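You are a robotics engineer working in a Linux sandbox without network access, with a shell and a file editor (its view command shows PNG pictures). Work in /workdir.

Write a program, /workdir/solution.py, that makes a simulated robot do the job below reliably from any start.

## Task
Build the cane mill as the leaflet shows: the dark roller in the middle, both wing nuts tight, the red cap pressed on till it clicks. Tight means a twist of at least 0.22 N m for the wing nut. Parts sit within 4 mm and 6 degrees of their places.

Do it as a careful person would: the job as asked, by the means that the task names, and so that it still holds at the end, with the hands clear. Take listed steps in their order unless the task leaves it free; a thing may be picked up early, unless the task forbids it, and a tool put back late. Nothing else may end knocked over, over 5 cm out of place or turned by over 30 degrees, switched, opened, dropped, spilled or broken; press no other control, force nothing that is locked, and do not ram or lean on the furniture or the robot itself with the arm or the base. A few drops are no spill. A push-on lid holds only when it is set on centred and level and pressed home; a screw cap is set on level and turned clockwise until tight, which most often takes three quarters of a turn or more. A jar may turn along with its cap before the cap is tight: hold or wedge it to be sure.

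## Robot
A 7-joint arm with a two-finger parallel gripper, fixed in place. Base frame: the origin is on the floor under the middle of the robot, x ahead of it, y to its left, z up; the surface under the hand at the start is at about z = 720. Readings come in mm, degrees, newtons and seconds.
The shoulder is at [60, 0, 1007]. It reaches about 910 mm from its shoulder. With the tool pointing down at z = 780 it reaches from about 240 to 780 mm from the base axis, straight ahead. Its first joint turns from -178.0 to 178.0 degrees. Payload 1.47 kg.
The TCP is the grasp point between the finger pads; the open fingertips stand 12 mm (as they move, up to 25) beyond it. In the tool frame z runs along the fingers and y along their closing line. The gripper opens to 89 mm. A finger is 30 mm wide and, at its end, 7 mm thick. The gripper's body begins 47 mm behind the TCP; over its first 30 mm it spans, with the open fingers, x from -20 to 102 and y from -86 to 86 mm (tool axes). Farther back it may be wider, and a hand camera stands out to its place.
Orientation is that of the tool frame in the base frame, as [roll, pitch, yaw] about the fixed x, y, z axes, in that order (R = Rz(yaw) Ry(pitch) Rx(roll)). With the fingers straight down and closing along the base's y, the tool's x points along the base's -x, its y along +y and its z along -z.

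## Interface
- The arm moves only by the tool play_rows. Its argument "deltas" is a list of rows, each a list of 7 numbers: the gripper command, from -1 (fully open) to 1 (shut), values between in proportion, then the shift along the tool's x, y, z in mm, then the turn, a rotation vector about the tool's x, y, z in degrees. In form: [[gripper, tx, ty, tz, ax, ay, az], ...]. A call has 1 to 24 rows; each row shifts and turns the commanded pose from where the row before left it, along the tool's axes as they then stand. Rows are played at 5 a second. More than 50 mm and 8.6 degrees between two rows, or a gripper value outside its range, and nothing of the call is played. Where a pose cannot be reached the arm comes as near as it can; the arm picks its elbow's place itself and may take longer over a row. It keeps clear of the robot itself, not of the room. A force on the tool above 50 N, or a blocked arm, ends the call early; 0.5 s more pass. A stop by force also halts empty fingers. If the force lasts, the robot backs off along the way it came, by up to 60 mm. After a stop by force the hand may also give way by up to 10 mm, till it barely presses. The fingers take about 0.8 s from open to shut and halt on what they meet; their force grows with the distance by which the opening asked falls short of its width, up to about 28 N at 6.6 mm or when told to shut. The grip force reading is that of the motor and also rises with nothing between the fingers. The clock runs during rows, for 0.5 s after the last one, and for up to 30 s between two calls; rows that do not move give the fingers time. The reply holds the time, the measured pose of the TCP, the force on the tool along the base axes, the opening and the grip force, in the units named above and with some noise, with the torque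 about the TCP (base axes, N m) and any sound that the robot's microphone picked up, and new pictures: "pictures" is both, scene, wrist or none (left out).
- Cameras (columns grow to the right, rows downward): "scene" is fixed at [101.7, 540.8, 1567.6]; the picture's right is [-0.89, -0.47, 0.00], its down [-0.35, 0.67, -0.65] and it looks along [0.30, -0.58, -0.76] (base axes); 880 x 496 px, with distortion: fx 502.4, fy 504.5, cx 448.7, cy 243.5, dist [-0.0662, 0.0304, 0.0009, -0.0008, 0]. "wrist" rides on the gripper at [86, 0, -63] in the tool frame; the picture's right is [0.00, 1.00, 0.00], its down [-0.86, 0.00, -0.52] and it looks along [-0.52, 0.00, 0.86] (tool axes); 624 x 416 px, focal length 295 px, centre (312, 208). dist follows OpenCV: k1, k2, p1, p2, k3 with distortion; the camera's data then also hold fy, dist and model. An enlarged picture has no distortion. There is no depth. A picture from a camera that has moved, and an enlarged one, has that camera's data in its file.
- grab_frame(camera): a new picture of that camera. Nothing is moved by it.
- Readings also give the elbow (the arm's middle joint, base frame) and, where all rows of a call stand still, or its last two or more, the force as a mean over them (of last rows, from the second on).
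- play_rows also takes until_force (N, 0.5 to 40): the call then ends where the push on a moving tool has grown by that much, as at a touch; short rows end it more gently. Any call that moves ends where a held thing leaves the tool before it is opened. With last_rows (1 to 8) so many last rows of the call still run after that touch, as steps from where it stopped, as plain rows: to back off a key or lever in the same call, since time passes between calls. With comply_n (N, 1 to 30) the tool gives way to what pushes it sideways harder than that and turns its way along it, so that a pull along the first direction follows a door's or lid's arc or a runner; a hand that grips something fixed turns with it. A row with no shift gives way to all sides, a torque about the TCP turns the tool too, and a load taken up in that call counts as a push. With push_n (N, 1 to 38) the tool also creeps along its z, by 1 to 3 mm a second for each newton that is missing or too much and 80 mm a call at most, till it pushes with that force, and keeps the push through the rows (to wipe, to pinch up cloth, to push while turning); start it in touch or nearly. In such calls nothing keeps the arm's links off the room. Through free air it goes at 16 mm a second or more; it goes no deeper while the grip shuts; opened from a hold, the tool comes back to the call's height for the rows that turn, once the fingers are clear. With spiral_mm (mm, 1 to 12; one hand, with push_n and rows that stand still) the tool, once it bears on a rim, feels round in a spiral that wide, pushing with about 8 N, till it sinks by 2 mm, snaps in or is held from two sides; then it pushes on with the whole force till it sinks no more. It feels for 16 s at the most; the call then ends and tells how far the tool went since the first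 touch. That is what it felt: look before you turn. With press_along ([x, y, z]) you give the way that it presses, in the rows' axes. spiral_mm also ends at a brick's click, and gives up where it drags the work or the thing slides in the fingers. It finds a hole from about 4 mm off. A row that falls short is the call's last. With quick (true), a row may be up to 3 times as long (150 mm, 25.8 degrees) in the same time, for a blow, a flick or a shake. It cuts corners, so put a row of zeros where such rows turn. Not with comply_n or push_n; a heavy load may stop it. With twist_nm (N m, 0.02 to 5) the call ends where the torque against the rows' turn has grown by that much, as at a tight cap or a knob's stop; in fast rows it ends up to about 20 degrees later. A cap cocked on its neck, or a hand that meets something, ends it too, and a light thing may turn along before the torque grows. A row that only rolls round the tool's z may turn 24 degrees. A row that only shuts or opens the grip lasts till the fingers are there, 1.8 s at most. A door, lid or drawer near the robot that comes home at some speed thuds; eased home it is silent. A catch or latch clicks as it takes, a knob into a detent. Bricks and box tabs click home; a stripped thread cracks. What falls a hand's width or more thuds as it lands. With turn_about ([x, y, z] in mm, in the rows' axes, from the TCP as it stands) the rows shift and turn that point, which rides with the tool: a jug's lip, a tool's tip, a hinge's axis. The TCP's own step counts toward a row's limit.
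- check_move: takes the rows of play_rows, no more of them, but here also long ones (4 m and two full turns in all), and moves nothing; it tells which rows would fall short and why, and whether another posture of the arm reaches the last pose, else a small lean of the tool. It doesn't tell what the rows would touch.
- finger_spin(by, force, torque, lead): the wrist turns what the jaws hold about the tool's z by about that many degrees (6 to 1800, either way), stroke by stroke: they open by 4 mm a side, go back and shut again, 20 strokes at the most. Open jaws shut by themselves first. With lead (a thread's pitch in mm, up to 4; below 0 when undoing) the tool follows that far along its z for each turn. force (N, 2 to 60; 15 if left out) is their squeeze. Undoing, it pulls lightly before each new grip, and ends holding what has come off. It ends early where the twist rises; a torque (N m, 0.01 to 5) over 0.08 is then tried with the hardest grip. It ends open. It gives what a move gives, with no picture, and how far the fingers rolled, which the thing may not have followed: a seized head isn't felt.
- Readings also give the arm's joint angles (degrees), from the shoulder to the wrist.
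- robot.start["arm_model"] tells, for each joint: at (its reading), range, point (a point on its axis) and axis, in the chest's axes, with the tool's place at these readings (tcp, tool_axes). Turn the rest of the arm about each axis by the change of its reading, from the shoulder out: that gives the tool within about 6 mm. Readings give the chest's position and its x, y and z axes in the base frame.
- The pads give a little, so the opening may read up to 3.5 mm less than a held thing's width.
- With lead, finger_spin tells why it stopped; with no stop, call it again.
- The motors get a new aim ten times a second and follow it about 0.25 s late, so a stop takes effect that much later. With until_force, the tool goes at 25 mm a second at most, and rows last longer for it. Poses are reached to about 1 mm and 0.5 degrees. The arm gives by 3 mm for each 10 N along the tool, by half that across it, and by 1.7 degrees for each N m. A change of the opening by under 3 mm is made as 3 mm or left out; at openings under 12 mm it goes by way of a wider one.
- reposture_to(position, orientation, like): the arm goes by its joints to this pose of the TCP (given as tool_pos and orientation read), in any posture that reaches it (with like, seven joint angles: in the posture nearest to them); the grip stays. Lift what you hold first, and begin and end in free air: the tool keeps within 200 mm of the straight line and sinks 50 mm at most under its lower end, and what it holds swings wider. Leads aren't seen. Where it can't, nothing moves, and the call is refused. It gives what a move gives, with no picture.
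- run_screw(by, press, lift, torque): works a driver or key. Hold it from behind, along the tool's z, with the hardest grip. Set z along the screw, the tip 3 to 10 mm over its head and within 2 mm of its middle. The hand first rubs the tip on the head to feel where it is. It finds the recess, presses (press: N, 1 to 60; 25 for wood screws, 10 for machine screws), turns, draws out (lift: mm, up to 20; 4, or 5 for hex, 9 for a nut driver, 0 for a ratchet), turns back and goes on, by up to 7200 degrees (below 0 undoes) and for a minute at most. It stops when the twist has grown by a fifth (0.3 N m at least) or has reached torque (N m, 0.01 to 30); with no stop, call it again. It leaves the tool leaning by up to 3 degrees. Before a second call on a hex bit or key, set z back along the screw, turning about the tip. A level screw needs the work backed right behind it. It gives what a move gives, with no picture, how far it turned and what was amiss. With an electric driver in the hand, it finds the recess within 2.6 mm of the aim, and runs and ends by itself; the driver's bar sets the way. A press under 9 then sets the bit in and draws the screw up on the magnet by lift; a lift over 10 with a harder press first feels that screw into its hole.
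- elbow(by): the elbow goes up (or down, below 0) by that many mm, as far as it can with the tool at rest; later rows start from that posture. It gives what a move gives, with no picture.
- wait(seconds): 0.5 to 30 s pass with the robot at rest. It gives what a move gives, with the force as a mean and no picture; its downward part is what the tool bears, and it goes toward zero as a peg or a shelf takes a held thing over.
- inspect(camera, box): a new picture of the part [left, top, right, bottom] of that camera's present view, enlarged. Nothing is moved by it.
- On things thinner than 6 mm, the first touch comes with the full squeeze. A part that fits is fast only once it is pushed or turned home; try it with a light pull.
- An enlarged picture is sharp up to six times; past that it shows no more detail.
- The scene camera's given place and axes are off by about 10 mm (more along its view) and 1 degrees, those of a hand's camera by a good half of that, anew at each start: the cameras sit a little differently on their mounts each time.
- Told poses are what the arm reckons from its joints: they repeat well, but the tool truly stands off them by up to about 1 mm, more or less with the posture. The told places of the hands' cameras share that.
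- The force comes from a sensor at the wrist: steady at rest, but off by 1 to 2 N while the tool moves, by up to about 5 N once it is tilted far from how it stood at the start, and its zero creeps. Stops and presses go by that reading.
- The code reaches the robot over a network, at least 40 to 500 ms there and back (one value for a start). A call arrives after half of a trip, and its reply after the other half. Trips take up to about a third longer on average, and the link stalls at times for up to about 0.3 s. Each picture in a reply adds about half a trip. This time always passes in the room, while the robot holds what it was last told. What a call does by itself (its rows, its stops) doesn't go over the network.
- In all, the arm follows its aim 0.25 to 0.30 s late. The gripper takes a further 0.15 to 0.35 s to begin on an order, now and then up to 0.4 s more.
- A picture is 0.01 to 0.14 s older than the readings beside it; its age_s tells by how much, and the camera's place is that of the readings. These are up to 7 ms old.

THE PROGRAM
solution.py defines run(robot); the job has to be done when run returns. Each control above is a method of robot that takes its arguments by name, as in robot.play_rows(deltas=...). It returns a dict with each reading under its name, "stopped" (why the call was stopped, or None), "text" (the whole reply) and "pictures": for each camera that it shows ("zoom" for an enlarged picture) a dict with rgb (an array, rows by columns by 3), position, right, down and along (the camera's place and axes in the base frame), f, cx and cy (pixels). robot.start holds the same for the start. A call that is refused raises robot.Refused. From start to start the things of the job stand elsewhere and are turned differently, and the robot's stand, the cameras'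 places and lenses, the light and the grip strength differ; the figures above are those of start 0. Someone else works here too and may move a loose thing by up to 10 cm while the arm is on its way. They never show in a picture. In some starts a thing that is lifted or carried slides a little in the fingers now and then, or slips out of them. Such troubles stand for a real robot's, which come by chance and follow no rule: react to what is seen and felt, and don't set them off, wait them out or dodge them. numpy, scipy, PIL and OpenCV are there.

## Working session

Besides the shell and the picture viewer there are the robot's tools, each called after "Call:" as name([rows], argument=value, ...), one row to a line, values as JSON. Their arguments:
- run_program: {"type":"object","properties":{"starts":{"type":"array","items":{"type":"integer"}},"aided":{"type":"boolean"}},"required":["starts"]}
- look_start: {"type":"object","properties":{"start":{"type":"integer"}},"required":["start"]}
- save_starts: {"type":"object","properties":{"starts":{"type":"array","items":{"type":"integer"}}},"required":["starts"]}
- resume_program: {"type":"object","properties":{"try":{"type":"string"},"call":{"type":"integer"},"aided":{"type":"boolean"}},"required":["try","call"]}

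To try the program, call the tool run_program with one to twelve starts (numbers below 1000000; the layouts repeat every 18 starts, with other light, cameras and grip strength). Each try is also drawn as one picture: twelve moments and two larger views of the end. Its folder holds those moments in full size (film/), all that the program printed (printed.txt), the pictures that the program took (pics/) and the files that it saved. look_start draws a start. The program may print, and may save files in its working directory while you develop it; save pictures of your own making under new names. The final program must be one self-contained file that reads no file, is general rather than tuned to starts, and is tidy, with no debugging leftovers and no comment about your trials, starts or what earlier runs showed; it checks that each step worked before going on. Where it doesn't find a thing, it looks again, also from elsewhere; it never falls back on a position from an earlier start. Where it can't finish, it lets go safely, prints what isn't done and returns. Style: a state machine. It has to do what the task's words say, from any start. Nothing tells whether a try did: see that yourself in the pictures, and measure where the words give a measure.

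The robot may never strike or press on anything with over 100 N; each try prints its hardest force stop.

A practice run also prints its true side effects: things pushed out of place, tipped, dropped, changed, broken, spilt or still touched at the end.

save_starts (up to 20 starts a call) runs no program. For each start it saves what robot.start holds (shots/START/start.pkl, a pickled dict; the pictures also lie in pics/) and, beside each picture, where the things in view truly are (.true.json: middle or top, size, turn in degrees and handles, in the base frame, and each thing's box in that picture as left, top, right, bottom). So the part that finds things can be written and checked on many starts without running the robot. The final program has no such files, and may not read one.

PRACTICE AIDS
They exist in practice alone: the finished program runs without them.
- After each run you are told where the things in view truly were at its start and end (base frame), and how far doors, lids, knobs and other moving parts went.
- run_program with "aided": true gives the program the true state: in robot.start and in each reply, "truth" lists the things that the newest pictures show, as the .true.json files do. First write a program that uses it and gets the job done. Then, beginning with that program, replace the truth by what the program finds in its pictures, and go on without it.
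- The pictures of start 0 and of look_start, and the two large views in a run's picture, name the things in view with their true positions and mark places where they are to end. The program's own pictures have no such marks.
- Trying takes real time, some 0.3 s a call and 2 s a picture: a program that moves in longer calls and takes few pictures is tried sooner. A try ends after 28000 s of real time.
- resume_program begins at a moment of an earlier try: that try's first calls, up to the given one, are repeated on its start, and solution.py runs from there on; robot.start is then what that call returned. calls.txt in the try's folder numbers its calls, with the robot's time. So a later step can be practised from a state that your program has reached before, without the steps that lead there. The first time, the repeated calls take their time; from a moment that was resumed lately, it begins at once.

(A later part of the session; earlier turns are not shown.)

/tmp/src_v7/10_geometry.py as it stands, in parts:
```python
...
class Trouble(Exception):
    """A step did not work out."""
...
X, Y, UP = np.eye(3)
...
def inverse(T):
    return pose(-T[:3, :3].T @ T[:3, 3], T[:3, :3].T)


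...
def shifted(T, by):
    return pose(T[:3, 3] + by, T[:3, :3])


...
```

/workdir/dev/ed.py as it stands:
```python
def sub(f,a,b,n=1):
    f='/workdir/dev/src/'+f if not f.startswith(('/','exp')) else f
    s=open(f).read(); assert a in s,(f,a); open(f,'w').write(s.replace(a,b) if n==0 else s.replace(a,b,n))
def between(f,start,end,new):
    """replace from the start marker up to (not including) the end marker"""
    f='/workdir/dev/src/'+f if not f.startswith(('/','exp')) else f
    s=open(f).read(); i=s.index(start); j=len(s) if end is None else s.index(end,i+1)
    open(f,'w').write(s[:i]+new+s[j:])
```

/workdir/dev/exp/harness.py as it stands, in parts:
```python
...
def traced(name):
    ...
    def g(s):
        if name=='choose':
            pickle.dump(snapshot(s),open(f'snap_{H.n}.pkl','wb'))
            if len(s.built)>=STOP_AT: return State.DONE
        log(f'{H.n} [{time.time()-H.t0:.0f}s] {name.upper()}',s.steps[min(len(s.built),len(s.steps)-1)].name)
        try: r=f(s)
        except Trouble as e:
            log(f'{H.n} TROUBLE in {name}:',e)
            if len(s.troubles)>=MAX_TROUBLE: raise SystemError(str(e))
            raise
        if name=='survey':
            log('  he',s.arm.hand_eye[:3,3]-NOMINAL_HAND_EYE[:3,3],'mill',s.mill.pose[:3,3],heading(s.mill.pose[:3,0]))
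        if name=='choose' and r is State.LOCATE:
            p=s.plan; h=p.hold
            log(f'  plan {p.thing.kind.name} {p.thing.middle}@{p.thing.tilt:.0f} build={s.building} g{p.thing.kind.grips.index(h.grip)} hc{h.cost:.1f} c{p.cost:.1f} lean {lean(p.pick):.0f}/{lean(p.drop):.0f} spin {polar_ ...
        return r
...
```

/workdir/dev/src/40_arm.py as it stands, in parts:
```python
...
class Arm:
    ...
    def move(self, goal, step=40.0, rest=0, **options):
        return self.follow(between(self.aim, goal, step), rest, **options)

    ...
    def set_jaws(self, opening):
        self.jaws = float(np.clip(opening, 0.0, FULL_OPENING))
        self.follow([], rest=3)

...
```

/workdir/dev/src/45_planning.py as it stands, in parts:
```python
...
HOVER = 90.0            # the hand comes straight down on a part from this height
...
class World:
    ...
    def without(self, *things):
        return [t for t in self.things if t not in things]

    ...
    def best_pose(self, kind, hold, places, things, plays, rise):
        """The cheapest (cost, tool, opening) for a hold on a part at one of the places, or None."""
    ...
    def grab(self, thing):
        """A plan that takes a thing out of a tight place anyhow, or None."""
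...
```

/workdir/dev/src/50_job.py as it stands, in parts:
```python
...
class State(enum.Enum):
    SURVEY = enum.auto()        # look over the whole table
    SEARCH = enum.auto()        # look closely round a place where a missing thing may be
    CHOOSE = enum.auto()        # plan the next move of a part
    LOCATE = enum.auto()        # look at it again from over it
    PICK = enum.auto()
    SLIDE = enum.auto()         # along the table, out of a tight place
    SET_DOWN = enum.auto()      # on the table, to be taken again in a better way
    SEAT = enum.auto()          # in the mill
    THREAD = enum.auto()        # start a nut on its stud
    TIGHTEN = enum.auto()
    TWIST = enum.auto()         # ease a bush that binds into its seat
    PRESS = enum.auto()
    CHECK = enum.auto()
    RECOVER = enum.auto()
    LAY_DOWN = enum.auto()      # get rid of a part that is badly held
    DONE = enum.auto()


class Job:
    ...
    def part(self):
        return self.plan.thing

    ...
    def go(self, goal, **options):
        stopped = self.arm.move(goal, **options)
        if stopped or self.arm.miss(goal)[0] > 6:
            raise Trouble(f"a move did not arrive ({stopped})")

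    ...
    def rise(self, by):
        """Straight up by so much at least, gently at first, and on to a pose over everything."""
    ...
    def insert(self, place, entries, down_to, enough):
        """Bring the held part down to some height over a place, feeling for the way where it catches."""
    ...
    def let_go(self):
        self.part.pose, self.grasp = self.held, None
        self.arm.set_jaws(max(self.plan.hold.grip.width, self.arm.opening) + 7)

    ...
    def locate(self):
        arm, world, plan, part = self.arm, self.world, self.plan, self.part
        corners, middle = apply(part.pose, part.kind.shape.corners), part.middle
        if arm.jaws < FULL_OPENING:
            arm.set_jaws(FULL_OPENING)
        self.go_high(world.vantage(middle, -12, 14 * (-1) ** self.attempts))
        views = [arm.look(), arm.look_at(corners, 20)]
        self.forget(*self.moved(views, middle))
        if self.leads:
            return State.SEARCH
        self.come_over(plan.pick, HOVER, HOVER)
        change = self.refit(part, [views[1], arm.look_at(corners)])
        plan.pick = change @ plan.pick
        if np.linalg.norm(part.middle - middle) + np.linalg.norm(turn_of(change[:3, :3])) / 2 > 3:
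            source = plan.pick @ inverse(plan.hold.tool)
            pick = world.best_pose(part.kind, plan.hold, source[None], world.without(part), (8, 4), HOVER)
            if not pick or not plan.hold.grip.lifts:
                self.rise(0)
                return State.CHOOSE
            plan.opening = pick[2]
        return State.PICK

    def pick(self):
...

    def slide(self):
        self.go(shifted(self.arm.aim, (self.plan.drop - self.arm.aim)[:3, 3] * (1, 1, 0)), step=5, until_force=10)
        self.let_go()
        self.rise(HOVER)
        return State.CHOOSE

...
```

```bash
cd /workdir/dev; cat src/45_planning.py
```

```text
# --------------------------------------------------------------------------------------
# Planning: where the hand fits, and how to hold a part
# --------------------------------------------------------------------------------------

HOVER = 90.0            # the hand comes straight down on a part from this height
STEEPEST = 61.0         # the most that the tool may lean
LEAN_COST = 0.06        # for each degree


@dataclass(eq=False)
class Hold:
    """A way to hold a part: the tool's pose in the part's frame."""
    grip: Grip
    tool: np.ndarray
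    cost: float
    straight: bool          # fit to build the part in with
    rough: bool = False     # the part may turn anyhow as the fingers shut


@dataclass(eq=False)
class Way:
    """How the tool leaves a pose: straight up to a corner, and on to a pose over everything."""
    corner: np.ndarray
    top: np.ndarray
    joints: np.ndarray      # at the top


@dataclass(eq=False)
class Plan:
    """Take a thing with the tool at pick, and let go of it with the tool at drop."""
    thing: Thing
    hold: Hold
    pick: np.ndarray
    opening: float
    drop: np.ndarray
    cost: float


@functools.lru_cache(maxsize=None)
def holds(kind):
    found = []
    swings = [0, 180] + [s * t for s in SIDES for t in (10, 20, 33, 45, 57, 70, 80, 90, 105, 123, 135, 150)]
    for rank, grip in enumerate(kind.grips):
        inward = -UP if grip.across[2] == 0 else Y
        frame = np.c_[np.cross(grip.across, inward), grip.across, inward]
        phases = range(0, kind.period or 1, 15 if grip.round else 180)
        for phase, swing, bite, side in itertools.product(phases, swings, grip.bites, (0, 6, -6, 11, -11)):
            if side == 0 or swing % 90:
                tool = (pose(grip.at, turn(UP * phase) @ frame @ turn(Y * swing))
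                        @ pose((side, 0, bite - fingertip(grip.width))))
                cost = 2 * min(rank, 1) + 0.4 * (grip.bites[0] - bite) + 0.15 * abs(side)
                found.append(Hold(grip, tool, cost, rank == 0 and swing == 0))
    return found


def copies(T, period):
    """The poses that come to the same for a thing with this period."""
    return [T @ pose(yaw=yaw) for yaw in range(0, 360, period or 15)]


def leans(hold, places):
    """How far the tool leans with a hold on a part at each place; endless if it is too far or too low."""
    upward = (places @ hold.tool)[:, 2]
    angles = np.degrees(np.arccos(np.clip(-upward[:, 2], -1, 1)))
    lowest = (upward[:, :3] @ finger_shape(hold.grip.width).corners.T).min(1) + upward[:, 3]
    return np.where((angles < STEEPEST) & (lowest > TABLE + 1.1), angles, np.inf)


class World:
    """The things on the table, and the room that they leave for the arm."""

    def __init__(self, kinematics):
        self.kinematics, self.things, self.table = kinematics, [], None
        self.failed_holds = []
        self.picks = {}         # by thing and hold, as far as they have been worked out

    def all(self, kind):
        return [t for t in self.things if t.kind is kind]

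    def loose(self, kind=None):
        return [t for t in self.things if t.kind.grips and not t.built_in and kind in (None, t.kind)]

    def movable(self):
        return [t for t in self.things if not t.built_in and t.kind not in (MILL, SHEET)]

    def missing(self):
        return [k for k in LOOSE_KINDS if len(self.all(k)) < k.count]

    def without(self, *things):
        return [t for t in self.things if t not in things]

    @staticmethod
    def clearance(body, things, most):
        return min([most] + [gap(body, t.body, most) for t in things])

    def posture(self, tools, near, margin):
        """Joint angles for poses that follow each other, with the wrist and forearm clear; or None."""
        near = self.kinematics.solve(tools[:1])[0][0] if near is None else near
        angles, joints, reached = self.kinematics.solve(tools, near, margin)
        if not reached.all() or np.abs(np.diff(angles, axis=0)).max(initial=0) > 45:
            return None
        line = np.vstack([np.r_[np.linspace(j[3], j[5], 12), np.linspace(j[5], apply(tool, UP * -190), 5)]
                          for j, tool in zip(joints, tools)])
        room = 65 + 10 * margin
        if line[:, 2].min() < TABLE + room or any(
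                t.kind.shape.nearest(apply(inverse(t.pose), line), room) < room for t in self.things):
            return None
        return angles

    def ceiling(self):
        """The level over which the arm may go by its joints, sinking as it may."""
        return max([TABLE + 160] + [heights(t.body)[1] for t in self.things if t.kind is not SHEET]) + 65

    def vantage(self, point, out, left):
        """A tool pose over everything from which the camera sees a point, looking so far out and left."""
        azimuth, radius = polar_of(pose(point))[:2]
        z = self.ceiling() + 20
        out = np.clip(out, *np.degrees(np.arctan2((radius - 620, radius - 400), z + 95 - point[2])))
        tool = polar_pose(azimuth, 0, 0, 31 + out, left, 0)
        camera = tool @ NOMINAL_HAND_EYE
        tool = shifted(tool, point - camera[:3, 3])
        return shifted(tool, camera[:3, 2] * (z - tool[2, 3]) / camera[2, 2])

    def way_up(self, tool, rise, things, load=None, near=None, margin=1.0):
        """A way from a pose, straight up by rise at least; load is a body in the tool's frame.

        Plans keep a margin, which may be given up when they are carried out.
        """
        bodies = [(finger_shape(40.0), pose()), (hand_shape(FULL_OPENING), pose())] + [load] * bool(load)
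        full = max(rise, self.ceiling() - min(heights((shape, tool @ T))[0] for shape, T in bodies))
        azimuth, radius, z, *attitude = polar_of(tool)
        radii = sorted({float(np.clip(radius, 300, 600)), 600, 540, 470, 400}, key=lambda r: abs(r - radius))
        for r, up in itertools.product(radii, (full, (full + rise) / 2, rise)):
            corner, top = shifted(tool, UP * up), polar_pose(azimuth, r, z + full, *attitude)
            angles = self.posture([tool, *between(tool, corner, 60), *between(corner, top, 60)], near, margin)
            if angles is not None and all(self.clearance((shape, at @ T), things, 12) >= 7 + 5 * margin
                                          for at in between(corner, top, 20) for shape, T in bodies):
                return Way(corner, top, angles[-1])
        return None

    def crowding(self, tool, openings, part, things):
        """A cost for how tight it is for the hand round a part (a body) and over it; None if it does not fit."""
        fixed = [t for t in things if t.built_in or t.kind is MILL]
        loose = [t for t in things if t not in fixed]
        hand, cost = hand_shape(max(openings)), 0.0
        if heights((hand, tool))[0] < TABLE + 6 or gap((hand, tool), (ROBOT_COLUMN, pose()), 30) < 30:
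            return None
        if gap((hand, tool), part, 4) < 4 or gap((finger_shape(min(openings) + 3), tool), part, 0.3) < 0.3:
            return None
        limits = [(hand, fixed, 3, 20), (hand, loose, 4, 20)]
        for fingers in map(finger_shape, openings):
            limits += [(fingers, fixed, 0.8, 4), (fingers, loose, 1.5, 8)]
            if heights((fingers, tool))[0] < TABLE + 1.1:
                return None
        for shape, near, least, ample in limits:
            room = self.clearance((shape, tool), near, ample)
            if room < least:
                return None
            cost += 2 * (1 - room / ample) ** 2
        for z in range(15, 200, 20):
            if any(self.clearance((shape, shifted(tool, UP * z)), near, least) < least
                   for shape, near, least, _ in limits):
                return None
        return cost

    def best_pose(self, kind, hold, places, things, plays, rise):
        """The cheapest (cost, tool, opening) for a hold on a part at one of the places, or None."""
        costs = LEAN_COST * leans(hold, places)
        places, costs = places[np.isfinite(costs)], costs[np.isfinite(costs)]
        if not len(places):
            return None
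        tools = places @ hold.tool
        q, _, reached = self.kinematics.solve(tools)
        costs += (q[:, 6] / 150) ** 4 + 2 * (np.abs(q[:, 5]) < 12) + np.where(reached, 0, np.inf)
        best, budget, load = None, np.inf, (kind.shape, inverse(hold.tool))
        for k, (rank, play) in itertools.product(np.argsort(costs), enumerate(plays)):
            if costs[k] + rank < budget:
                openings = hold.grip.width, min(hold.grip.width + 2 * play, FULL_OPENING)
                tight = self.crowding(tools[k], openings, (kind.shape, places[k]), things)
                if tight is None or costs[k] + rank + tight >= budget:
                    continue
                if self.way_up(tools[k], rise, things, load):
                    best = costs[k] + rank + tight, tools[k], openings[1]
                    budget = best[0] - 0.3
                else:
                    costs[k] = np.inf
        return best

    def can_take(self, kind, T, things, straight=False):
        sources = np.array(copies(T, kind.period))
        return any(self.best_pose(kind, hold, sources, things, (4,), HOVER)
                   for hold in holds(kind) if (hold.straight if straight else hold.grip.lifts))

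    def transfer(self, thing, places, rise=HOVER, straight=False, budget=30.0):
        """The cheapest plan that takes a thing to one of the places, or None."""
        kind, others, best = thing.kind, self.without(thing), None
        sources, places = np.array(copies(thing.pose, kind.period)), np.array(places)
        costs = {hold: hold.cost + 3 * self.failed_holds.count(hold)
                 for hold in holds(kind) if (hold.straight if straight else hold.grip.lifts)}
        least = {hold: cost + LEAN_COST * (leans(hold, sources).min() + leans(hold, places).min())
                 for hold, cost in costs.items()}
        for hold in sorted(least, key=least.get):
            if least[hold] >= budget:
                break
            if (thing, hold) not in self.picks:
                self.picks[thing, hold] = self.best_pose(kind, hold, sources, others, (8, 4), HOVER)
            pick = self.picks[thing, hold]
            drop = pick and self.best_pose(kind, hold, places, others, (3.5,), rise)
            if drop and costs[hold] + pick[0] + drop[0] < budget:
                best = Plan(thing, hold, pick[1], pick[2], drop[1], costs[hold] + pick[0] + drop[0])
                budget = best.cost - 0.5
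        return best

    def slide(self, thing):
        """A plan that slides a thing along the table to where it can be lifted, or None."""
        kind, others = thing.kind, self.without(thing)
        sources, room = np.array(copies(thing.pose, kind.period)), self.clearance(thing.body, others, 6) - 1
        picks = [(hold, self.best_pose(kind, hold, sources, others, (8, 4), HOVER)) for hold in holds(kind)
                 if not hold.grip.lifts and not hold.tool[0, 2] and hold not in self.failed_holds]
        picks = sorted(((hold, *pick) for hold, pick in picks if pick), key=lambda p: p[0].cost + p[1])[:6]
        for distance, (x, y) in itertools.product((30, 60, 100, 150) if picks else (), circle(1, sides=12)):
            path = [np.array([x, y, 0]) * d for d in range(10, distance + 1, 10)]
            bodies = [(kind.shape, shifted(thing.pose, d)) for d in path]
            if (min(self.clearance(body, others, 6) for body in bodies) > room
                    and self.from_edge(thing.middle + path[-1]) > 50 and self.can_take(kind, bodies[-1][1], others)):
                for hold, cost, tool, opening in picks:
                    if self.way_up(shifted(tool, path[-1]), HOVER, others) and None not in (
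                            self.crowding(shifted(tool, d), (hold.grip.width, opening), body, others)
                            for d, body in zip(path, bodies)):
                        return Plan(thing, hold, tool, opening, shifted(tool, path[-1]), cost)
        return None

    def grabs(self, thing):
        """(cost, width, tool pose) for all the ways to shut the fingers on what stands out of a thing."""
        points = apply(thing.pose, thing.kind.shape.samples) - thing.middle
        chance = np.random.default_rng(len(self.failed_holds))      # another choice after each failure
        for yaw, lean, cant in itertools.product(range(0, 360, 15), range(-60, 61, 15), (0, 15, -15)):
            R = turn(UP * yaw) @ turn((cant, lean, 0)) @ TOOL_DOWN
            x, y, z = (points @ R).T
            for side, bite in itertools.product((0, 6, -6, 11, -11), (6, 2, -2, -6)):
                span = y[(np.abs(x - side) < 15) & (z < bite)]
                if len(span) > 10 and z.min() < bite - 4 and np.ptp(span) < FULL_OPENING - 6:
                    width = float(np.ceil(np.ptp(span)))
                    at = thing.middle + R @ (side, (span.min() + span.max()) / 2, bite - fingertip(width))
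                    yield (LEAN_COST * abs(lean) + 0.1 * (abs(cant) + abs(side)) - 0.25 * bite + 0.03 * width
                           + 0.3 * (np.ptp(y) - width) + chance.uniform(0, 1)), width, pose(at, R)

    def grab(self, thing):
        """A plan that takes a thing out of a tight place anyhow, or None."""
        shape, others = thing.kind.shape, self.without(thing)
        obstacles = np.vstack([apply(t.pose, t.kind.shape.samples) for t in others])
        obstacles = obstacles[np.linalg.norm(obstacles - thing.middle, axis=1) < 220]
        for cost, width, tool in sorted(self.grabs(thing), key=lambda grab: grab[0]):
            hold = Hold(Grip(tuple(shape.middle), width, ()), inverse(thing.pose) @ tool, cost, False, True)
            near = apply(inverse(tool), obstacles)
            if (finger_shape(width + 5).nearest(near, 1) > 0.8 and hand_shape(width + 5).nearest(near, 4) > 3
                    and self.crowding(tool, (width, width + 5), thing.body, others) is not None
                    and self.way_up(tool, HOVER, others, (shape, inverse(hold.tool)))):
                return Plan(thing, hold, tool, width + 5, tool, cost)
        return None

    def from_edge(self, point):
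        return cv2.pointPolygonTest(np.float32(self.table), tuple(point[:2]), True)

    def free_spots(self, thing, most=4):
        """Places on the table with much room round them, well within reach."""
        spots = np.array([polar_pose(azimuth, radius, TABLE, 0, 0, 0)[:3, 3]
                          for azimuth in range(-66, 67, 3) for radius in range(350, 620, 20)])
        inside = np.array([self.from_edge(spot) for spot in spots])
        room = np.min([cKDTree(apply(t.pose, t.kind.shape.samples)[:, :2]).query(spots[:, :2])[0]
                       for t in self.without(thing)], axis=0)
        score = np.minimum(np.minimum(room, inside), 140) - 0.02 * np.linalg.norm(spots - thing.middle, axis=1)
        score -= 0.15 * np.abs(np.linalg.norm((spots - SHOULDER)[:, :2], axis=1) - 470)
        score[np.minimum(room, inside - 20) < thing.kind.shape.radius / 2 + 25] = -np.inf
        chosen = []
        while len(chosen) < most and np.isfinite(score.max()):
            chosen.append(spots[score.argmax()])
            score[np.linalg.norm(spots - chosen[-1], axis=1) < 100] = -np.inf
        return chosen

    def stages(self, thing):
        """Sets of places from which a thing may be easier to build in, the most promising first."""
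        kind, shape, spots = thing.kind, thing.kind.shape, self.free_spots(thing)

        def on_table(*ways, towards=-1.0):
            for spot in spots:
                places = [resting(shape, turn(UP * yaw) @ R, *spot[:2]) for yaw in range(0, 360, 15) for R in ways]
                yield [T for T in places if unit((SHOULDER - spot)[:2]) @ T[:2, 2] >= towards]

        def tilted(angle):
            axes = {grip.across for grip in kind.grips if grip.across[2] == 0} | {(int(kind.period > 0), 0, 0)}
            return [turn(np.multiply(axis, s * angle)) for s in SIDES for axis in axes if any(axis)]

        yield from on_table(np.eye(3))
        for holder in self.all(BLOCK):      # the flat strainer is easier to take off the holder's top
            top = heights(holder.body)[1]
            if kind is STRAINERS and thing.middle[2] < top - 3:
                yield [resting(shape, holder.pose[:3, :3] @ turn(UP * yaw) @ R, *holder.middle[:2], top)
                       for yaw in range(0, 360, 90) for R in tilts(90, -90)]
        if kind.rights and thing.tilt > kind.rights:
            yield from on_table(*tilted(kind.rights))
        lying = tilted(90) if kind.period in (0, 90) else tilts(90, -90)
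        yield from on_table(*lying, towards=0.6)        # its top to the robot: so it is easiest to stand up
        yield from on_table(*lying)
        yield from on_table(thing.pose[:3, :3])

    def trapped(self, newcomer):
        """The loose parts that touch the mill, or could not be taken once a newcomer is built in."""
        mill = [t for t in self.things if t.built_in or t.kind is MILL] + [newcomer]
        return [t for t in self.loose() if gap(t.body, newcomer.body, 200) < 200
                and (self.clearance(t.body, mill, 2) < 2 or not self.can_take(t.kind, t.pose, mill))]

    def plan_for(self, step, goal):
        """A plan that builds a part in, or else one that prepares for that; and which it is."""
        self.picks, parts, best = {}, self.loose(step.kind), None
        places = copies(shifted(goal, UP * step.release), 0 if step.kind is NUTS else step.kind.period)
        neighbours = [t for t in self.loose() if t not in parts and self.clearance(t.body, parts, 60) < 60]
        trapped = self.trapped(Thing(step.kind, goal, True))
        for group, last_resort in ((trapped, trapped), (parts, ()), (neighbours, parts)):
            for part in (t for t in group if t in parts):
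                best = self.transfer(part, places, step.entries[0] + 15, True, best.cost if best else 12) or best
            if best:
                return best, True
            for stage in itertools.zip_longest(*map(self.stages, group)):
                for part, spots in zip(group, stage):
                    best = spots and self.transfer(part, spots, budget=best.cost if best else 30) or best
                if best:
                    return best, False
            best = next(filter(None, itertools.chain(map(self.slide, group), map(self.grab, last_resort))), None)
            if best:
                return best, False
        raise Trouble(f"the {step.kind.name} cannot be taken")
```

```bash
cd /workdir/dev; cat src/40_arm.py src/25_kinds.py; cat dbuild.py build.py f.sh v.sh
```

```text
# --------------------------------------------------------------------------------------
# The arm
# --------------------------------------------------------------------------------------

SHOULDER = np.array([60.0, 0.0, 1007.0])
FULL_OPENING = 88.8
TOOL_DOWN = np.diag([-1.0, 1.0, -1.0])


def polar_pose(azimuth, radius, z, lean_out, lean_left, spin):
    """A tool pose about the shoulder. With no spin the camera is on the outer side."""
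    around = turn(UP * azimuth)
    R = around @ turn((lean_left, -lean_out, 0)) @ turn(UP * (180 - spin)) @ TOOL_DOWN
    return pose(around @ (radius, 0, z) + SHOULDER * (1, 1, 0), R)


def polar_of(T):
    out = T[:3, 3] - SHOULDER
    R = turn(UP * -heading(out)) @ T[:3, :3]
    lean = unit(np.cross(-UP, R[:, 2])) * angle_between(-UP, R[:, 2])
    spin = wrap(-heading(turn(-lean) @ R[:, 0]))
    return np.array([heading(out), np.hypot(*out[:2]), T[2, 3], -lean[1], lean[0], spin])


def between(a, b, step=40.0, turn_step=8.0):
    """Poses on the straight way from a (left out) to b."""
    shift, rotvec = b[:3, 3] - a[:3, 3], turn_of(b[:3, :3] @ a[:3, :3].T)
    count = int(np.ceil(max(np.linalg.norm(shift) / step, np.linalg.norm(rotvec) / turn_step, 1)))
    return [pose(a[:3, 3] + t * shift, turn(t * rotvec) @ a[:3, :3])
            for t in np.arange(1, count + 1) / count]


def round_about(a, b, step=40.0, turn_step=7.0):
    """Poses from a (left out) round the shoulder to b, never across the wrist's end stop."""
    ends = polar_of(a), polar_of(b)
    fine = [polar_pose(*p) for p in np.linspace(*ends, 9)]
    need = max(max(np.linalg.norm(q[:3, 3] - p[:3, 3]) / step,
                   np.linalg.norm(turn_of(p[:3, :3].T @ q[:3, :3])) / turn_step)
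               for p, q in zip(fine, fine[1:]))
    return [polar_pose(*p) for p in np.linspace(*ends, int(8 * need) + 2)[1:]]


class Kinematics:
    """Joint angles for tool poses, with the elbow kept up."""

    def __init__(self, start):
        model, chest = start["arm_model"], start["chest position"]
        self.at, self.axes = np.array(model["at"]), unit(model["axis"])
        self.points = np.add(model["point"], chest)
        self.tool = pose(np.add(model["tcp"], chest), np.array(model["tool_axes"]).T)
        self.low, self.high = (np.array(model["range"]) + (2, -2)).T
        self.low[[1, 3]] = -53, 25      # not leaning far back, nor stretched

    def forward(self, q):
        """Tool poses, and the joints' points and axes, for rows of joint angles."""
        T, points, axes = np.tile(np.eye(4), (len(q), 1, 1)), [], []
        for point, axis, angles in zip(self.points, self.axes, (q - self.at).T):
            points.append(T[:, :3, :3] @ point + T[:, :3, 3])
            axes.append(T[:, :3, :3] @ axis)
            joint = np.tile(np.eye(4), (len(q), 1, 1))
            joint[:, :3, :3] = turn(angles[:, None] * axis)
            joint[:, :3, 3] = point - joint[:, :3, :3] @ point
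            T = T @ joint
        return T @ self.tool, np.stack(points, 1), np.stack(axes, 1)

    def solve(self, poses, near=None, margin=1.0):
        """Joint angles, the joints' points, and whether each pose is reached, off the joints' ends."""
        poses = np.asarray(poses)
        q = np.array([(p[0], 20, 0, 100, 0, 60 - p[3], p[5]) if near is None else near
                      for p in map(polar_of, poses)])
        ease = np.array([1, 1, 0.15, 1, 1, 1, 1])
        for _ in range(25):
            q = np.clip(q, self.low + 8 * margin, self.high - 8 * margin * (np.arange(7) != 3))
            T, points, axes = self.forward(q)
            error = np.c_[(poses[:, :3, 3] - T[:, :3, 3]) / 300,
                          np.radians(turn_of(poses[:, :3, :3] @ T[:, :3, :3].transpose(0, 2, 1)))]
            if np.abs(error).max() < 1e-3:
                break
            J = np.concatenate([np.cross(axes, T[:, None, :3, 3] - points) / 300, axes], axis=2)
            J = J * ease[:, None]
            gain = np.linalg.solve(J.transpose(0, 2, 1) @ J + 1e-3 * np.eye(6), error[..., None])
            step = np.degrees(J @ gain)[..., 0] * ease
            q = q + step / np.maximum(1, np.abs(step).max(1, keepdims=True) / 20)
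        return q, points, np.abs(error).max(1) < 4e-3


class Arm:
    """The robot's controls, in terms of tool poses."""

    def __init__(self, robot):
        self.robot, self.reply = robot, robot.start
        self.kinematics = Kinematics(robot.start)
        self.hand_eye = NOMINAL_HAND_EYE
        self.aim, self.jaws = self.tool, FULL_OPENING       # the pose and the opening asked
        self.clicked = False

    @property
    def tool(self):
        R = Rotation.from_euler("xyz", self.reply["orientation"], degrees=True).as_matrix()
        return pose(self.reply["tool_pos"], R)

    @property
    def opening(self):
        return self.reply["width"]

    @property
    def force(self):
        return np.array(self.reply["contact_force"])

    @property
    def twist(self):
        """The torque against a clockwise turn about the upright."""
        return self.reply["wrist_torque"][2]

    @property
    def joints(self):
        return np.array(self.reply["joint angles"])

    def call(self, control, **arguments):
        try:
            self.reply = getattr(self.robot, control)(**arguments)
        except self.robot.Refused as refusal:
            raise Trouble(f"{control} was refused: {refusal}") from None
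        heard = self.reply["text"].partition("heard:")[2].partition("\n")[0]
        self.clicked |= "click" in heard or "snap" in heard
        return self.reply["stopped"]

    def step_to(self, goal):
        """The row that takes the aim to a pose. The robot counts in tenths of a mm; so does the aim."""
        step = inverse(self.aim) @ goal
        shift, rotvec = np.round(step[:3, 3], 1), np.round(turn_of(step[:3, :3]), 2)
        self.aim = self.aim @ pose(shift, turn(rotvec))
        return [*shift.tolist(), *rotvec.tolist()]

    def follow(self, poses, rest=0, **options):
        """Move through poses and rest for some rows; returns why it was stopped, if it was."""
        goals, grip = [*poses, *[None] * rest], 1 - 2 * self.jaws / FULL_OPENING
        for first in range(0, len(goals), 24):
            path, rows = [self.aim], []
            for goal in goals[first:first + 24]:
                rows.append([grip, *([0.0] * 6 if goal is None else self.step_to(goal))])
                path.append(self.aim)
            self.aim = path[0]
            stopped = self.call("play_rows", deltas=rows, **options)
            self.aim = path[-1]
            if stopped and "row's line" in stopped:
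                fine = [T for a, b in zip(path, path[1:]) for T in between(a, b, 0.5, 0.5)]
                self.aim = min(fine, key=lambda T: sum(self.miss(T)))
            elif stopped or "push_n" in options:
                self.aim = self.tool
            elif np.linalg.norm(self.force) < 2 and self.miss(self.aim)[0] > 3:
                self.aim = self.tool        # the robot had given way by itself
            if stopped:
                return stopped
        return None

    def move(self, goal, step=40.0, rest=0, **options):
        return self.follow(between(self.aim, goal, step), rest, **options)

    def miss(self, goal):
        """How far (mm, degrees) the tool is from a pose."""
        return (float(np.linalg.norm(goal[:3, 3] - self.tool[:3, 3])),
                float(np.linalg.norm(turn_of(goal[:3, :3].T @ self.tool[:3, :3]))))

    def set_jaws(self, opening):
        self.jaws = float(np.clip(opening, 0.0, FULL_OPENING))
        self.follow([], rest=3)

    def reposture(self, goal, joints=None):
        """Go by the joints to a pose high above the table, with the elbow up."""
        joints = self.kinematics.solve([goal])[0][0] if joints is None else joints
        angles = Rotation.from_matrix(goal[:3, :3]).as_euler("xyz", degrees=True)
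        try:
            stopped = self.call("reposture_to", position=goal[:3, 3].tolist(), orientation=angles.tolist(),
                                like=joints.tolist())
        except Trouble:
            return self.follow(round_about(self.aim, goal), rest=2)
        self.aim = self.tool if stopped else goal
        return stopped

    def look(self, window=None):
        """A view from the hand's camera, enlarged to a window of its picture if one is given."""
        if window is None:
            picture = self.robot.grab_frame(camera="wrist")["pictures"]["wrist"]
        else:
            box_ = [int(round(v)) for v in window]
            picture = self.robot.inspect(camera="wrist", box=box_)["pictures"]["zoom"]
        return View(picture, self.hand_eye, self.opening)

    def look_at(self, points, margin=12.0):
        """A view enlarged to some points, with a margin (mm) round them."""
        lens = self.robot.start["pictures"]["wrist"]
        size = np.array(lens["rgb"].shape[1::-1])
        seen = apply(inverse(self.tool @ self.hand_eye), points)
        scale = lens["f"] / np.maximum(seen[:, 2:], 30.0)
        uv = (lens["cx"], lens["cy"]) + seen[:, :2] * scale
        low, high = (uv - margin * scale).min(0).clip(0, size), (uv + margin * scale).max(0).clip(0, size)
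        span = size * np.clip(((high - low) / size).max(), 1 / 5, 1)
        corner = np.clip((low + high - span) / 2, 0, size - span)
        return self.look([*corner, *(corner + span)])


@dataclass(frozen=True)
class Grip:
    """Where the pads can take a part: round a point, closing along the part's x or y."""
    at: tuple
    width: float
    bites: tuple            # how far the fingertips may reach past that point, best first
    across: tuple = (0, 1, 0)
    round: bool = False     # whether they may close along any other level line, too
    lifts: bool = True      # else the part would swing out of them, and may only be slid


@dataclass(frozen=True, eq=False)
class Kind:
    name: str
    shape: Shape
    count: int = 1
    period: int = 0         # the turn about its z after which it is the same; 0 if it is round
    rests: tuple = (np.eye(3),)     # how it may lie on the table; the usual way first
    grips: tuple = ()       # the first is the one to build it in with
    rights: float = 0.0     # a tilt from which it falls upright when it is let go
    reversible: bool = False        # whether it is the same upside down

    @property
    def paint(self):
        return self.shape.solids[0].paint


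@dataclass(eq=False)
class Thing:
    kind: Kind
    pose: np.ndarray
    built_in: bool = False

    @property
    def body(self):
        return self.kind.shape, self.pose

    @property
    def middle(self):
        return apply(self.pose, self.kind.shape.middle)

    @property
    def tilt(self):
        return angle_between(self.pose[:3, 2], UP)

    def settled(self):
        """Its pose on the table, if that is much like its pose; else its pose."""
        error = min((self.tilt - angle_between(R[:, 2], UP) for R in self.kind.rests), key=abs)
        R = turn(unit(np.cross(self.pose[:3, 2], UP)) * error) @ self.pose[:3, :3]
        T = resting(self.kind.shape, R, *self.middle[:2])
        return T if abs(error) < 8 and abs(apply(T, self.kind.shape.middle)[2] - self.middle[2]) < 3 else self.pose


def tilts(*angles, roll=0.0):
    return tuple(turn(X * angle) @ turn(UP * roll) for angle in angles)


def roller_kind(name, shape, count):
    return Kind(name, shape, count, 90, tilts(0, 90, 75, 60, 45),
                (Grip((0, 0, 122), 9.6, (13,)), Grip((0, 0, 60), 48, (12, 7), round=True)))


NUT_ROLL = 19.0         # how far a lying nut can roll before a wing meets the table

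MILL = Kind("base", BASE, period=360)
STAND, SHEET = Kind("rack", RACK, period=180), Kind("leaflet", LEAFLET, period=360)
BLOCK = Kind("strainer holder", HOLDER, period=180)
STRAINERS = Kind("strainer", STRAINER, 1, 180, tilts(0, 90),
                 (Grip((0, 0, 30), 3.9, (14, 8)), Grip((0, 0, 30), 45, (9, 5, 0.7), (1, 0, 0))))
BUSHES = Kind("bush", BUSH, 6, 0, tilts(0, 180, 90, 68),
              (Grip((0, 0, 18.7), 31.8, (12.5, 8, 3), round=True), Grip((0, 0, 4), 20.4, (7, 4), round=True)))
KINGS, PALES = roller_kind("dark roller", KING, 1), roller_kind("pale roller", PALE, 2)
PILLARS = Kind("pillar", PILLAR, 2, 0, tilts(0, 90), (Grip((0, 0, 60), 24.8, (16, 11, 6), round=True),),
               reversible=True)
BEAMS = Kind("head beam", BEAM, 1, 180, tilts(0, 90),
             (Grip((0, 0, 6), 42, (4, 1.5), round=True), Grip((0, 0, 6), 12, (4, -6), (0, 0, 1)),
              *(Grip((s * STUD_Y, 0, 6), 30, (4, 1.5), round=True, lifts=False) for s in SIDES)),
             rights=60, reversible=True)
NUTS = Kind("wing nut", NUT, 2, 180, tilts(90, 0, 118.5) + tilts(90, roll=NUT_ROLL) + tilts(90, roll=-NUT_ROLL),
            (Grip((0, 0, 19), 5, (4.5,)), Grip((0, 0, 19), 43, (8, 5, 3.3), (1, 0, 0)),
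             *(Grip((0, 0, 19), 42.6, (8,), tuple(turn(UP * s * NUT_ROLL) @ X)) for s in SIDES),
             Grip((0, 0, 12.1), 24.3, (7, 4), (0, 0, 1))), rights=30)
GEARS = Kind("gear", GEAR, 3, 90, tilts(0, 180, 90),
             (Grip((0, 0, 18), 26.8, (5, 2), round=True), Grip((0, 0, 6), 57.4, (9, 4, 1.5), round=True)), rights=66)
CRANKS = Kind("crank", CRANK, 1, 360, tilts(0, 90, -90),
              (Grip((0, 0, 8), 24, (5.5,)), Grip((88, 0, 40), 21.6, (9, 5), round=True),
               Grip((0, 0, 8), 16, (9, 5), (0, 0, 1))))
CAPS = Kind("red cap", CAP, 1, 0, tilts(0, 90, 180),
            tuple(Grip((0, 0, z), 20.6, (5.5, 2), round=True) for z in (8.5, 3.5)), rights=45)
# In the order in which they are looked for: what is plain to see first.
LOOSE_KINDS = (STAND, GEARS, BEAMS, CRANKS, PILLARS, KINGS, PALES, BLOCK, BUSHES, CAPS, STRAINERS, NUTS)


def resting(shape, R, x=0.0, y=0.0, level=TABLE):
    """The pose of a shape that rests on a level, turned by R, with its middle over x, y."""
    middle = R @ shape.middle
    return pose((x - middle[0], y - middle[1], level - (shape.corners @ R[2]).min()), R)


@dataclass(frozen=True, eq=False)
class Step:
    """A step of the leaflet."""
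    name: str
    kind: Kind
    place: np.ndarray       # in the base's frame
    entries: tuple          # the heights over its place at which the part meets a rim or a tip
    caught: float = 0.0     # if it goes over a roller's shaft: the height at which it guides that shaft
    release: float = 0.0    # the height at which the fingers have to let go of it
    pressed: float = 0.0    # if it is a push fit: the height from which it can be pressed home


def leaflet_steps():
    rows = (("middle", 0), ("left", 1), ("right", -1))

    def at(row, z):
        """Neighbouring gears mesh when their squares differ by half a tooth."""
        return pose((0, row * SOCKET_PITCH, z), yaw=15 * abs(row))

    return [
        Step("strainer", STRAINERS, pose((SLOT_X, 0, FLOOR), yaw=90), (21,)),
        *(Step(f"{n} lower bush", BUSHES, at(k, 30.4), (14.4,), 0, 10, 14.6) for n, k in rows),
        *(Step(f"{n} roller", PALES if k else KINGS, at(k, 32.3), (22,)) for n, k in rows),
        *(Step(f"{n} pillar", PILLARS, pose((0, k * STUD_Y, BOSS)), (98,)) for n, k in rows[1:]),
        Step("head beam", BEAMS, pose((0, 0, 119.2), yaw=90), (68, 23)),
        *(Step(f"{n} upper bush", BUSHES, at(k, 117.5), (*((46.4,) if k else (70.4, 59.4)), 21.4, 14.4),
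               30, 10, 14.6) for n, k in rows),
        *(Step(f"{n} wing nut", NUTS, pose((0, k * STUD_Y, 131.2)), (11.5,)) for n, k in rows[1:]),
        *(Step(f"{n} gear", GEARS, at(k, 140.5), (23.5, 11.6) if k else (47.5, 36.5), 15)
          for n, k in rows),
        Step("crank", CRANKS, pose((0, 0, 162.5), yaw=180), (25.5, 14.5), 5),
        Step("red cap", CAPS, pose((0, 0, 180.8)), (7.5,), pressed=6.5),
    ]


# usage: dbuild.py stop_at [snapshot|-] [extra files]
import sys,subprocess,base64,os
os.chdir('/workdir/dev')
snap=sys.argv[2] if len(sys.argv)>2 and sys.argv[2]!='-' else None
open('/tmp/cfg.py','w').write(f"STOP_AT={sys.argv[1]}\nRESUME={base64.b64encode(open(snap,'rb').read()) if snap else None!r}\n")
subprocess.run(['python','build.py','99','/tmp/cfg.py','exp/harness.py',*sys.argv[3:]])
# usage: build.py [upto] [extra files...]  -> /workdir/solution.py
import sys,glob,os
here=os.path.dirname(os.path.abspath(__file__))
upto=int(sys.argv[1]) if len(sys.argv)>1 else 99
s=''.join(open(f).read() for f in sorted(glob.glob(here+'/src/*.py')) if int(os.path.basename(f)[:2])<=upto)
for f in sys.argv[2:]: s+='\n'+open(f).read()
s=s.rstrip()+'\n'
compile(s,'solution.py','exec')
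open('/workdir/solution.py','w').write(s); print(len(s.splitlines()),'lines')
#!/bin/bash
# compact view of a log: states, fits, stops and guarded moves.  usage: f.sh run [from_call] [to_call]
awk -v a=${2:-0} -v b=${3:-99999} '{n=$1+0; if(n>0)c=n} c>=a&&c<=b' /workdir/runs/$1*/log.txt | grep -E "s\] |TROUBLE|fit |plan |@[0-9]|\{|found|moved \[\(|Error|^X|sound|click|thud" | grep -vE "\] (CHOOSE|LOCATE|PICK|CHECK)|uf: 8\} -> at [^@]*$" | sed -E 's/ t[0-9]+ rows//; s/ rot \[[^]]*\]//' | cut -c1-${W:-190}
#!/bin/bash
# full view of a log between calls. usage: v.sh run from to
awk -v a=$2 -v b=$3 '{n=$1+0; if(n>0)c=n} c>=a&&c<=b' /workdir/runs/$1*/log.txt | sed -E 's/ t[0-9]+ rows//; s/ t[0-9]+ reposture_to/ repo/; s/ Mz -?0.0[0-2]//; s/\[[0-9]+s\] //' | cut -c1-${W:-170}
```

```bash
cd /workdir/dev; cat > /tmp/e.py <<'EOF'
import sys; sys.path.insert(0,'/workdir/dev')
from ed import *
f='src/50_job.py'
sub(f,'''    SLIDE = enum.auto()         # along the table, out of a tight place
''','''    GRAB = enum.auto()          # anyhow, out of a place where no proper hold fits
    SLIDE = enum.auto()         # along the table, out of a tight place
''')
sub(f,'''            pick = world.best_pose(part.kind, plan.hold, source[None], world.without(part), (8, 4), HOVER)
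            if not pick or not plan.hold.grip.lifts:
                self.rise(0)
                return State.CHOOSE
            plan.opening = pick[2]
        return State.PICK
''','''            pick = world.best_pose(part.kind, plan.hold, source[None], world.without(part), (8, 4), HOVER)
            if not pick or plan.hold.rough or not plan.hold.grip.lifts:
                self.rise(0)
                return State.CHOOSE
            plan.opening = pick[2]
        return State.GRAB if plan.hold.rough else State.PICK
''')
sub(f,'''    def slide(self):
''','''    def grab(self):
        arm, plan = self.arm, self.plan
        self.world.failed_holds.append(plan.hold)
        arm.set_jaws(plan.opening)
        self.go(shifted(plan.pick, UP * HOVER))
        arm.move(plan.pick, step=5, rest=1, until_force=6)
        arm.set_jaws(0)
        self.grasp, self.grip_opening = inverse(arm.tool) @ self.part.pose, arm.opening
        if arm.opening < 2 or arm.move(shifted(arm.aim, UP * 24), step=4, until_force=10):
            self.let_go()
            raise Trouble(f"the {self.part.kind.name} did not come out")
        self.rise(HOVER)
        return State.LAY_DOWN

    def slide(self):
''')
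sub('exp/harness.py','g{p.thing.kind.grips.index(h.grip)}','g{"ROUGH%.0f"%h.grip.width if h.rough else p.thing.kind.grips.index(h.grip)}')
EOF
python /tmp/e.py; grep -n "grips.index" *.py; ls ../runs/029_start78/ | grep -E "snap|calls"; tail -30 ../runs/029_start78/log.txt | cut -c1-200; tail -5 ../runs/029_start78/calls.txt | cut -c1-200
```

```text
droptest3.py:18:        if h: used.append(t.kind.grips.index(h.grip))
plantest.py:5:    h=p.hold; return f'g{p.thing.kind.grips.index(h.grip)} hc{h.cost:.1f} c{p.cost:.1f} L{lean(p.pick):.0f}/{lean(p.drop):.0f}'
calls.txt
snap_108.pkl
snap_136.pkl
snap_165.pkl
snap_193.pkl
snap_215.pkl
snap_237.pkl
snap_256.pkl
snap_281.pkl
snap_349.pkl
snap_371.pkl
snap_394.pkl
snap_416.pkl
snap_447.pkl
snap_466.pkl
snap_499.pkl
snap_510.pkl
snap_521.pkl
snap_532.pkl
snap_60.pkl
snap_81.pkl
  505 t1369 reposture_to -> at [509.2 -91.9 993.5] F [-0.1 -1.1 0.3] Mz 0.01 w 88.40 
  508 t1371 reposture_to -> at [393. -191.7 992.9] F [0.2 -1. 0.6] Mz 0.07 w 88.40 
  510 review wing0.81 gear0.87 stra0.92 moved []
  found [bush [449.2 -76.5 759.6]@63 s0.83] missing [] leads []
510 [2472s] CHOOSE right upper bush
510 TROUBLE in choose: the bush cannot be taken
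510 [2520s] RECOVER right upper bush
  511 t1403 rows 3r z-13 -> at [393.5 -192. 1010.6] e[0.4 0. 0.3] F [0.4 -0.8 0.] Mz 0.06 w 88.40 
511 [2547s] SEARCH right upper bush
  512 t1404 rows 3r z0 -> at [393.5 -191.9 1010.5] e[0.4 0.1 0.2] F [0.4 -0.8 0.2] Mz 0.06 w 88.40 
  513 t1408 reposture_to -> at [441.4 49.3 993.] F [-0.6 -2.1 0.2] Mz 0.17 w 88.40 
  516 t1410 reposture_to -> at [471.1 -81.2 993.8] F [-0.1 -1.3 0.3] Mz 0.04 w 88.40 
  519 t1413 reposture_to -> at [393.9 -189.3 992.9] F [0.1 -0.3 0.] Mz 0.00 w 88.40 
  521 review wing0.79 gear0.88 stra0.91 moved []
  found [bush [449.1 -77.2 760.8]@64 s0.78] missing [] leads []
521 [2571s] CHOOSE right upper bush
521 TROUBLE in choose: the bush cannot be taken
521 [2616s] RECOVER right upper bush
  522 t1445 rows 3r z-13 -> at [394.4 -189.8 1010.4] e[0.5 -0.3 0.1] F [-0.2 -0.5 0.3] Mz 0.01 w 88.40 
522 [2647s] SEARCH right upper bush
  523 t1446 rows 3r z0 -> at [394.3 -189.8 1010.4] e[0.4 -0.3 0.1] F [-0. -0.6 0.2] Mz 0.04 w 88.40 
  524 t1450 reposture_to -> at [441.1 48.9 993.] F [-0.6 -2.1 -0.4] Mz 0.15 w 88.40 
  527 t1453 reposture_to -> at [547.4 -96.7 992.8] F [-0.4 -0.7 0.5] Mz -0.01 w 88.40 
  530 t1457 reposture_to -> at [394.1 -190.4 993.1] F [-0.4 -0.3 0.2] Mz -0.01 w 88.40 
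  532 review wing0.79 gear0.87 stra0.92 moved []
  found [bush [449.3 -77. 758.1]@68 s0.92] missing [] leads []
532 [2669s] CHOOSE right upper bush
532 TROUBLE in choose: the bush cannot be taken
532 [2711s] RECOVER right upper bush
  533 t1488 rows 3r z-13 -> at [394.1 -189.8 1010.4] e[0.5 0.3 0.1] F [-0.3 -1. 0.5] Mz 0.05 w 88.40 
529 1453.6 s inspect
530 1456.6 s reposture_to
531 1456.8 s grab_frame
532 1457.0 s inspect
533 1488.4 s play_rowsTraceback (most recent call last):
  File "/tmp/e.py", line 4, in <module>
    sub(f,'''    SLIDE = enum.auto()         # along the table, out of a tight place
    ~~~^^^^^^^^^^^^^^^^^^^^^^^^^^^^^^^^^^^^^^^^^^^^^^^^^^^^^^^^^^^^^^^^^^^^^^^^^^^^^
    ''','''    GRAB = enum.auto()          # anyhow, out of a place where no proper hold fits
    ^^^^^^^^^^^^^^^^^^^^^^^^^^^^^^^^^^^^^^^^^^^^^^^^^^^^^^^^^^^^^^^^^^^^^^^^^^^^^^^^^^^^^^^^^
        SLIDE = enum.auto()         # along the table, out of a tight place
        ^^^^^^^^^^^^^^^^^^^^^^^^^^^^^^^^^^^^^^^^^^^^^^^^^^^^^^^^^^^^^^^^^^^
    ''')
    ^^^^
  File "/workdir/dev/ed.py", line 3, in sub
    s=open(f).read(); assert a in s,(f,a); open(f,'w').write(s.replace(a,b) if n==0 else s.replace(a,b,n))
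      ~~~~^^^
FileNotFoundError: [Errno 2] No such file or directory: '/workdir/dev/src/src/50_job.py'
```

```bash
cd /workdir/dev; cat ed.py; sed -i "s#f='src/50_job.py'#f='50_job.py'#; s#sub('exp/harness.py'#sub('../exp/harness.py'#" /tmp/e.py; python /tmp/e.py; grep -n "GRAB" src/50_job.py; grep -n ROUGH exp/harness.py | cut -c1-80; sed -i 's/g{p.thing.kind.grips.index(h.grip)}/g{-1 if h.rough else p.thing.kind.grips.index(h.grip)}/' plantest.py; W=170 ./f.sh 029_start78 60 136 | head -60; grep -c REFUSED ../runs/029_start78/log.txt
```

```text
def sub(f,a,b,n=1):
    f='/workdir/dev/src/'+f if not f.startswith(('/','exp')) else f
    s=open(f).read(); assert a in s,(f,a); open(f,'w').write(s.replace(a,b) if n==0 else s.replace(a,b,n))
def between(f,start,end,new):
    """replace from the start marker up to (not including) the end marker"""
    f='/workdir/dev/src/'+f if not f.startswith(('/','exp')) else f
    s=open(f).read(); i=s.index(start); j=len(s) if end is None else s.index(end,i+1)
    open(f,'w').write(s[:i]+new+s[j:])
19:    GRAB = enum.auto()          # anyhow, out of a place where no proper hold fits
366:        return State.GRAB if plan.hold.rough else State.PICK
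118:            log(f'  plan {p.thing.kind.name} {p.thing.middle}@{p.thing.tilt:
  found 22 min 0.86 missing [] leads []
  plan strainer [317. -89.1 743.6]@0 build=True g0 hc0.0 c2.3 lean 0/0 spin 54/85 to [431.2 -30.9 786.3]
  66 fit strainer s 0.88 d(tool) [-0.1 0.7 -0.4]
  66 fit strainer s 0.89 d(tool) [-0.1 -0. -0.]
71 [374s] SEAT strainer
  74 fit strainer s 0.82 d(tool) [0.8 -0.6 -1.2]
  76 13r z33 {uf: 6} -> part [-49.1 -0.6 27.3] yaw 90.1 tilt 0.3 F [-0.7 -0.7 0.5] Mz 0.00 w 4.10 @10: touch
  81 fit strainer s 0.93 d(tool) [0.6 -0.3 -0.6]
  plan bush [275.5 271.1 731.5]@0 build=True g0 hc0.0 c0.4 lean 0/0 spin -6/-4 to [480.7 -31. 791.3]
  88 fit bush s 0.83 d(tool) [-0.2 0.3 0.]
  88 fit bush s 0.83 d(tool) [-0. 0.1 -0.]
93 [441s] SEAT middle lower bush
  95 8r z161 -> part [0.5 0.5 76.1] yaw 180.0 tilt 0.1 F [-0.1 -0.7 0.7] Mz -0.01 w 0.00 heard: thud | @6: the held thing left the tool
95 TROUBLE in seat: the way down did not arrive (stopped in row 6: the held thing left the tool; the commanded pose is now the measured one)
95 [449s] RECOVER middle lower bush
98 [457s] SEARCH middle lower bush
  found [bush [450.8 -79.6 761.1]@71 s0.90] missing [] leads []
  plan bush [237.8 367.5 731.5]@0 build=True g0 hc0.0 c0.4 lean 0/0 spin 6/-4 to [480.7 -31. 791.3]
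  114 fit bush s 0.82 d(tool) [-0.2 0. -0.2]
  114 fit bush s 0.84 d(tool) [-0. 0.1 0.]
119 [566s] SEAT middle lower bush
  122 fit bush s 0.91 d(tool) [0.7 0.5 -0.2]
  124 7r z11 {uf: 6} -> part [-0.5 0. 42.1] yaw 179.8 tilt 0.3 F [0.4 -0.2 0.6] Mz 0.01 w 31.30 @6: touch
125 [581s] PRESS middle lower bush
  128 13r z21 {uf: 3} -> at [480.8 -30.9 810.2] F [-0.3 -0.4 0.8] Mz 0.00 w 18.40 @5: touch
  129 10r z0 {push_n: 12, comply_n: 2} -> at [480.7 -30.8 806.1] F [-2. -0.1 9.9] Mz 0.02 w 18.40 
  130 10r z0 {push_n: 19, comply_n: 2} -> at [480.5 -30.7 803.9] F [-2.1 -0.7 17.3] Mz -0.01 w 18.40 
  131 10r z0 {push_n: 25, comply_n: 2} -> at [481. -30.4 798.2] F [-2.5 -0.1 22.2] Mz 0.01 w 18.90 
  136 fit bush s 0.84 d(tool) [0.5 0.2 -0.3]
  plan bush [597.3 217.7 731.5]@0 build=True g0 hc0.0 c1.0 lean 0/0 spin -6/-42 to [480.8 20. 791.3]
0
```

```bash
cd /workdir/dev; python dbuild.py 3 ../runs/029_start78/snap_108.pkl
```

```text
2348 lines
```

Call:
resume_program(try="029_start78", call=108)

```text
start 78: the program ran to its end; ended at 426 s after 136 calls; force stops 0; side effects: none; picture: runs/037_start78/film.png
truly, at the start (base frame, mm): pale roller middle [595.0, 472.0, 786.0], turned -160.0 degrees; brass bush middle [237.0, 368.0, 731.0], turned 21.0 degrees; brass bush middle [596.0, 218.0, 731.0], turned -5.0 degrees; brass bush middle [275.0, 271.0, 731.0], turned 105.0 degrees; black pillar middle [607.0, -364.0, 757.0], turned 109.0 degrees; brass bush middle [348.0, 70.0, 731.0], turned 157.0 degrees; brass bush middle [592.0, 355.0, 731.0], turned -90.0 degrees; brass bush middle [263.0, 15.0, 731.0], turned -44.0 degrees; dark king roller middle [413.0, 164.0, 798.0], turned -123.0 degrees; red head beam middle [461.0,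 -425.0, 726.0], turned 77.0 degrees; yellow gear middle [557.0, -260.0, 731.0], turned -87.0 degrees; yellow gear middle [344.0, -211.0, 731.0], turned -66.0 degrees; black pillar middle [388.0, -81.0, 757.0], turned -159.0 degrees; yellow gear middle [295.0, -472.0, 731.0], turned 102.0 degrees; mill crank middle [313.0, -363.0, 751.0], turned -134.0 degrees; juice strainer middle [316.0, -89.0, 744.0], turned -71.0 degrees
truly, at the end (base frame, mm): pale roller middle [595.0, 472.0, 786.0], turned -160.0 degrees; brass bush middle [481.0, 20.0, 761.0], turned 43.0 degrees; brass bush middle [480.0, -31.0, 761.0], turned -41.0 degrees; brass bush middle [329.0, 450.0, 733.0], turned 49.0 degrees; black pillar middle [607.0, -364.0, 757.0], turned 109.0 degrees; brass bush middle [348.0, 70.0, 731.0], turned 157.0 degrees; brass bush middle [592.0, 355.0, 731.0], turned -90.0 degrees; brass bush middle [263.0, 15.0, 731.0], turned -44.0 degrees; dark king roller middle [413.0, 164.0, 798.0], turned -123.0 degrees; red head beam middle [461.0, -425.0, 726.0], turned 77.0 degrees; yellow gear middle [557.0, -260.0, 731.0], turned -87.0 degrees; yellow gear middle [344.0, -211.0, 731.0], turned -66.0 degrees; black pillar middle [388.0, -81.0, 757.0], turned -159.0 degrees; yellow gear middle [295.0, -472.0, 731.0], turned 102.0 degrees; mill crank middle [313.0, -363.0, 751.0], turned -134.0 degrees; juice strainer middle [431.0, -30.0, 765.0], turned -90.0 degrees
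built 3 calls 244 real 412s cpu 40s
```

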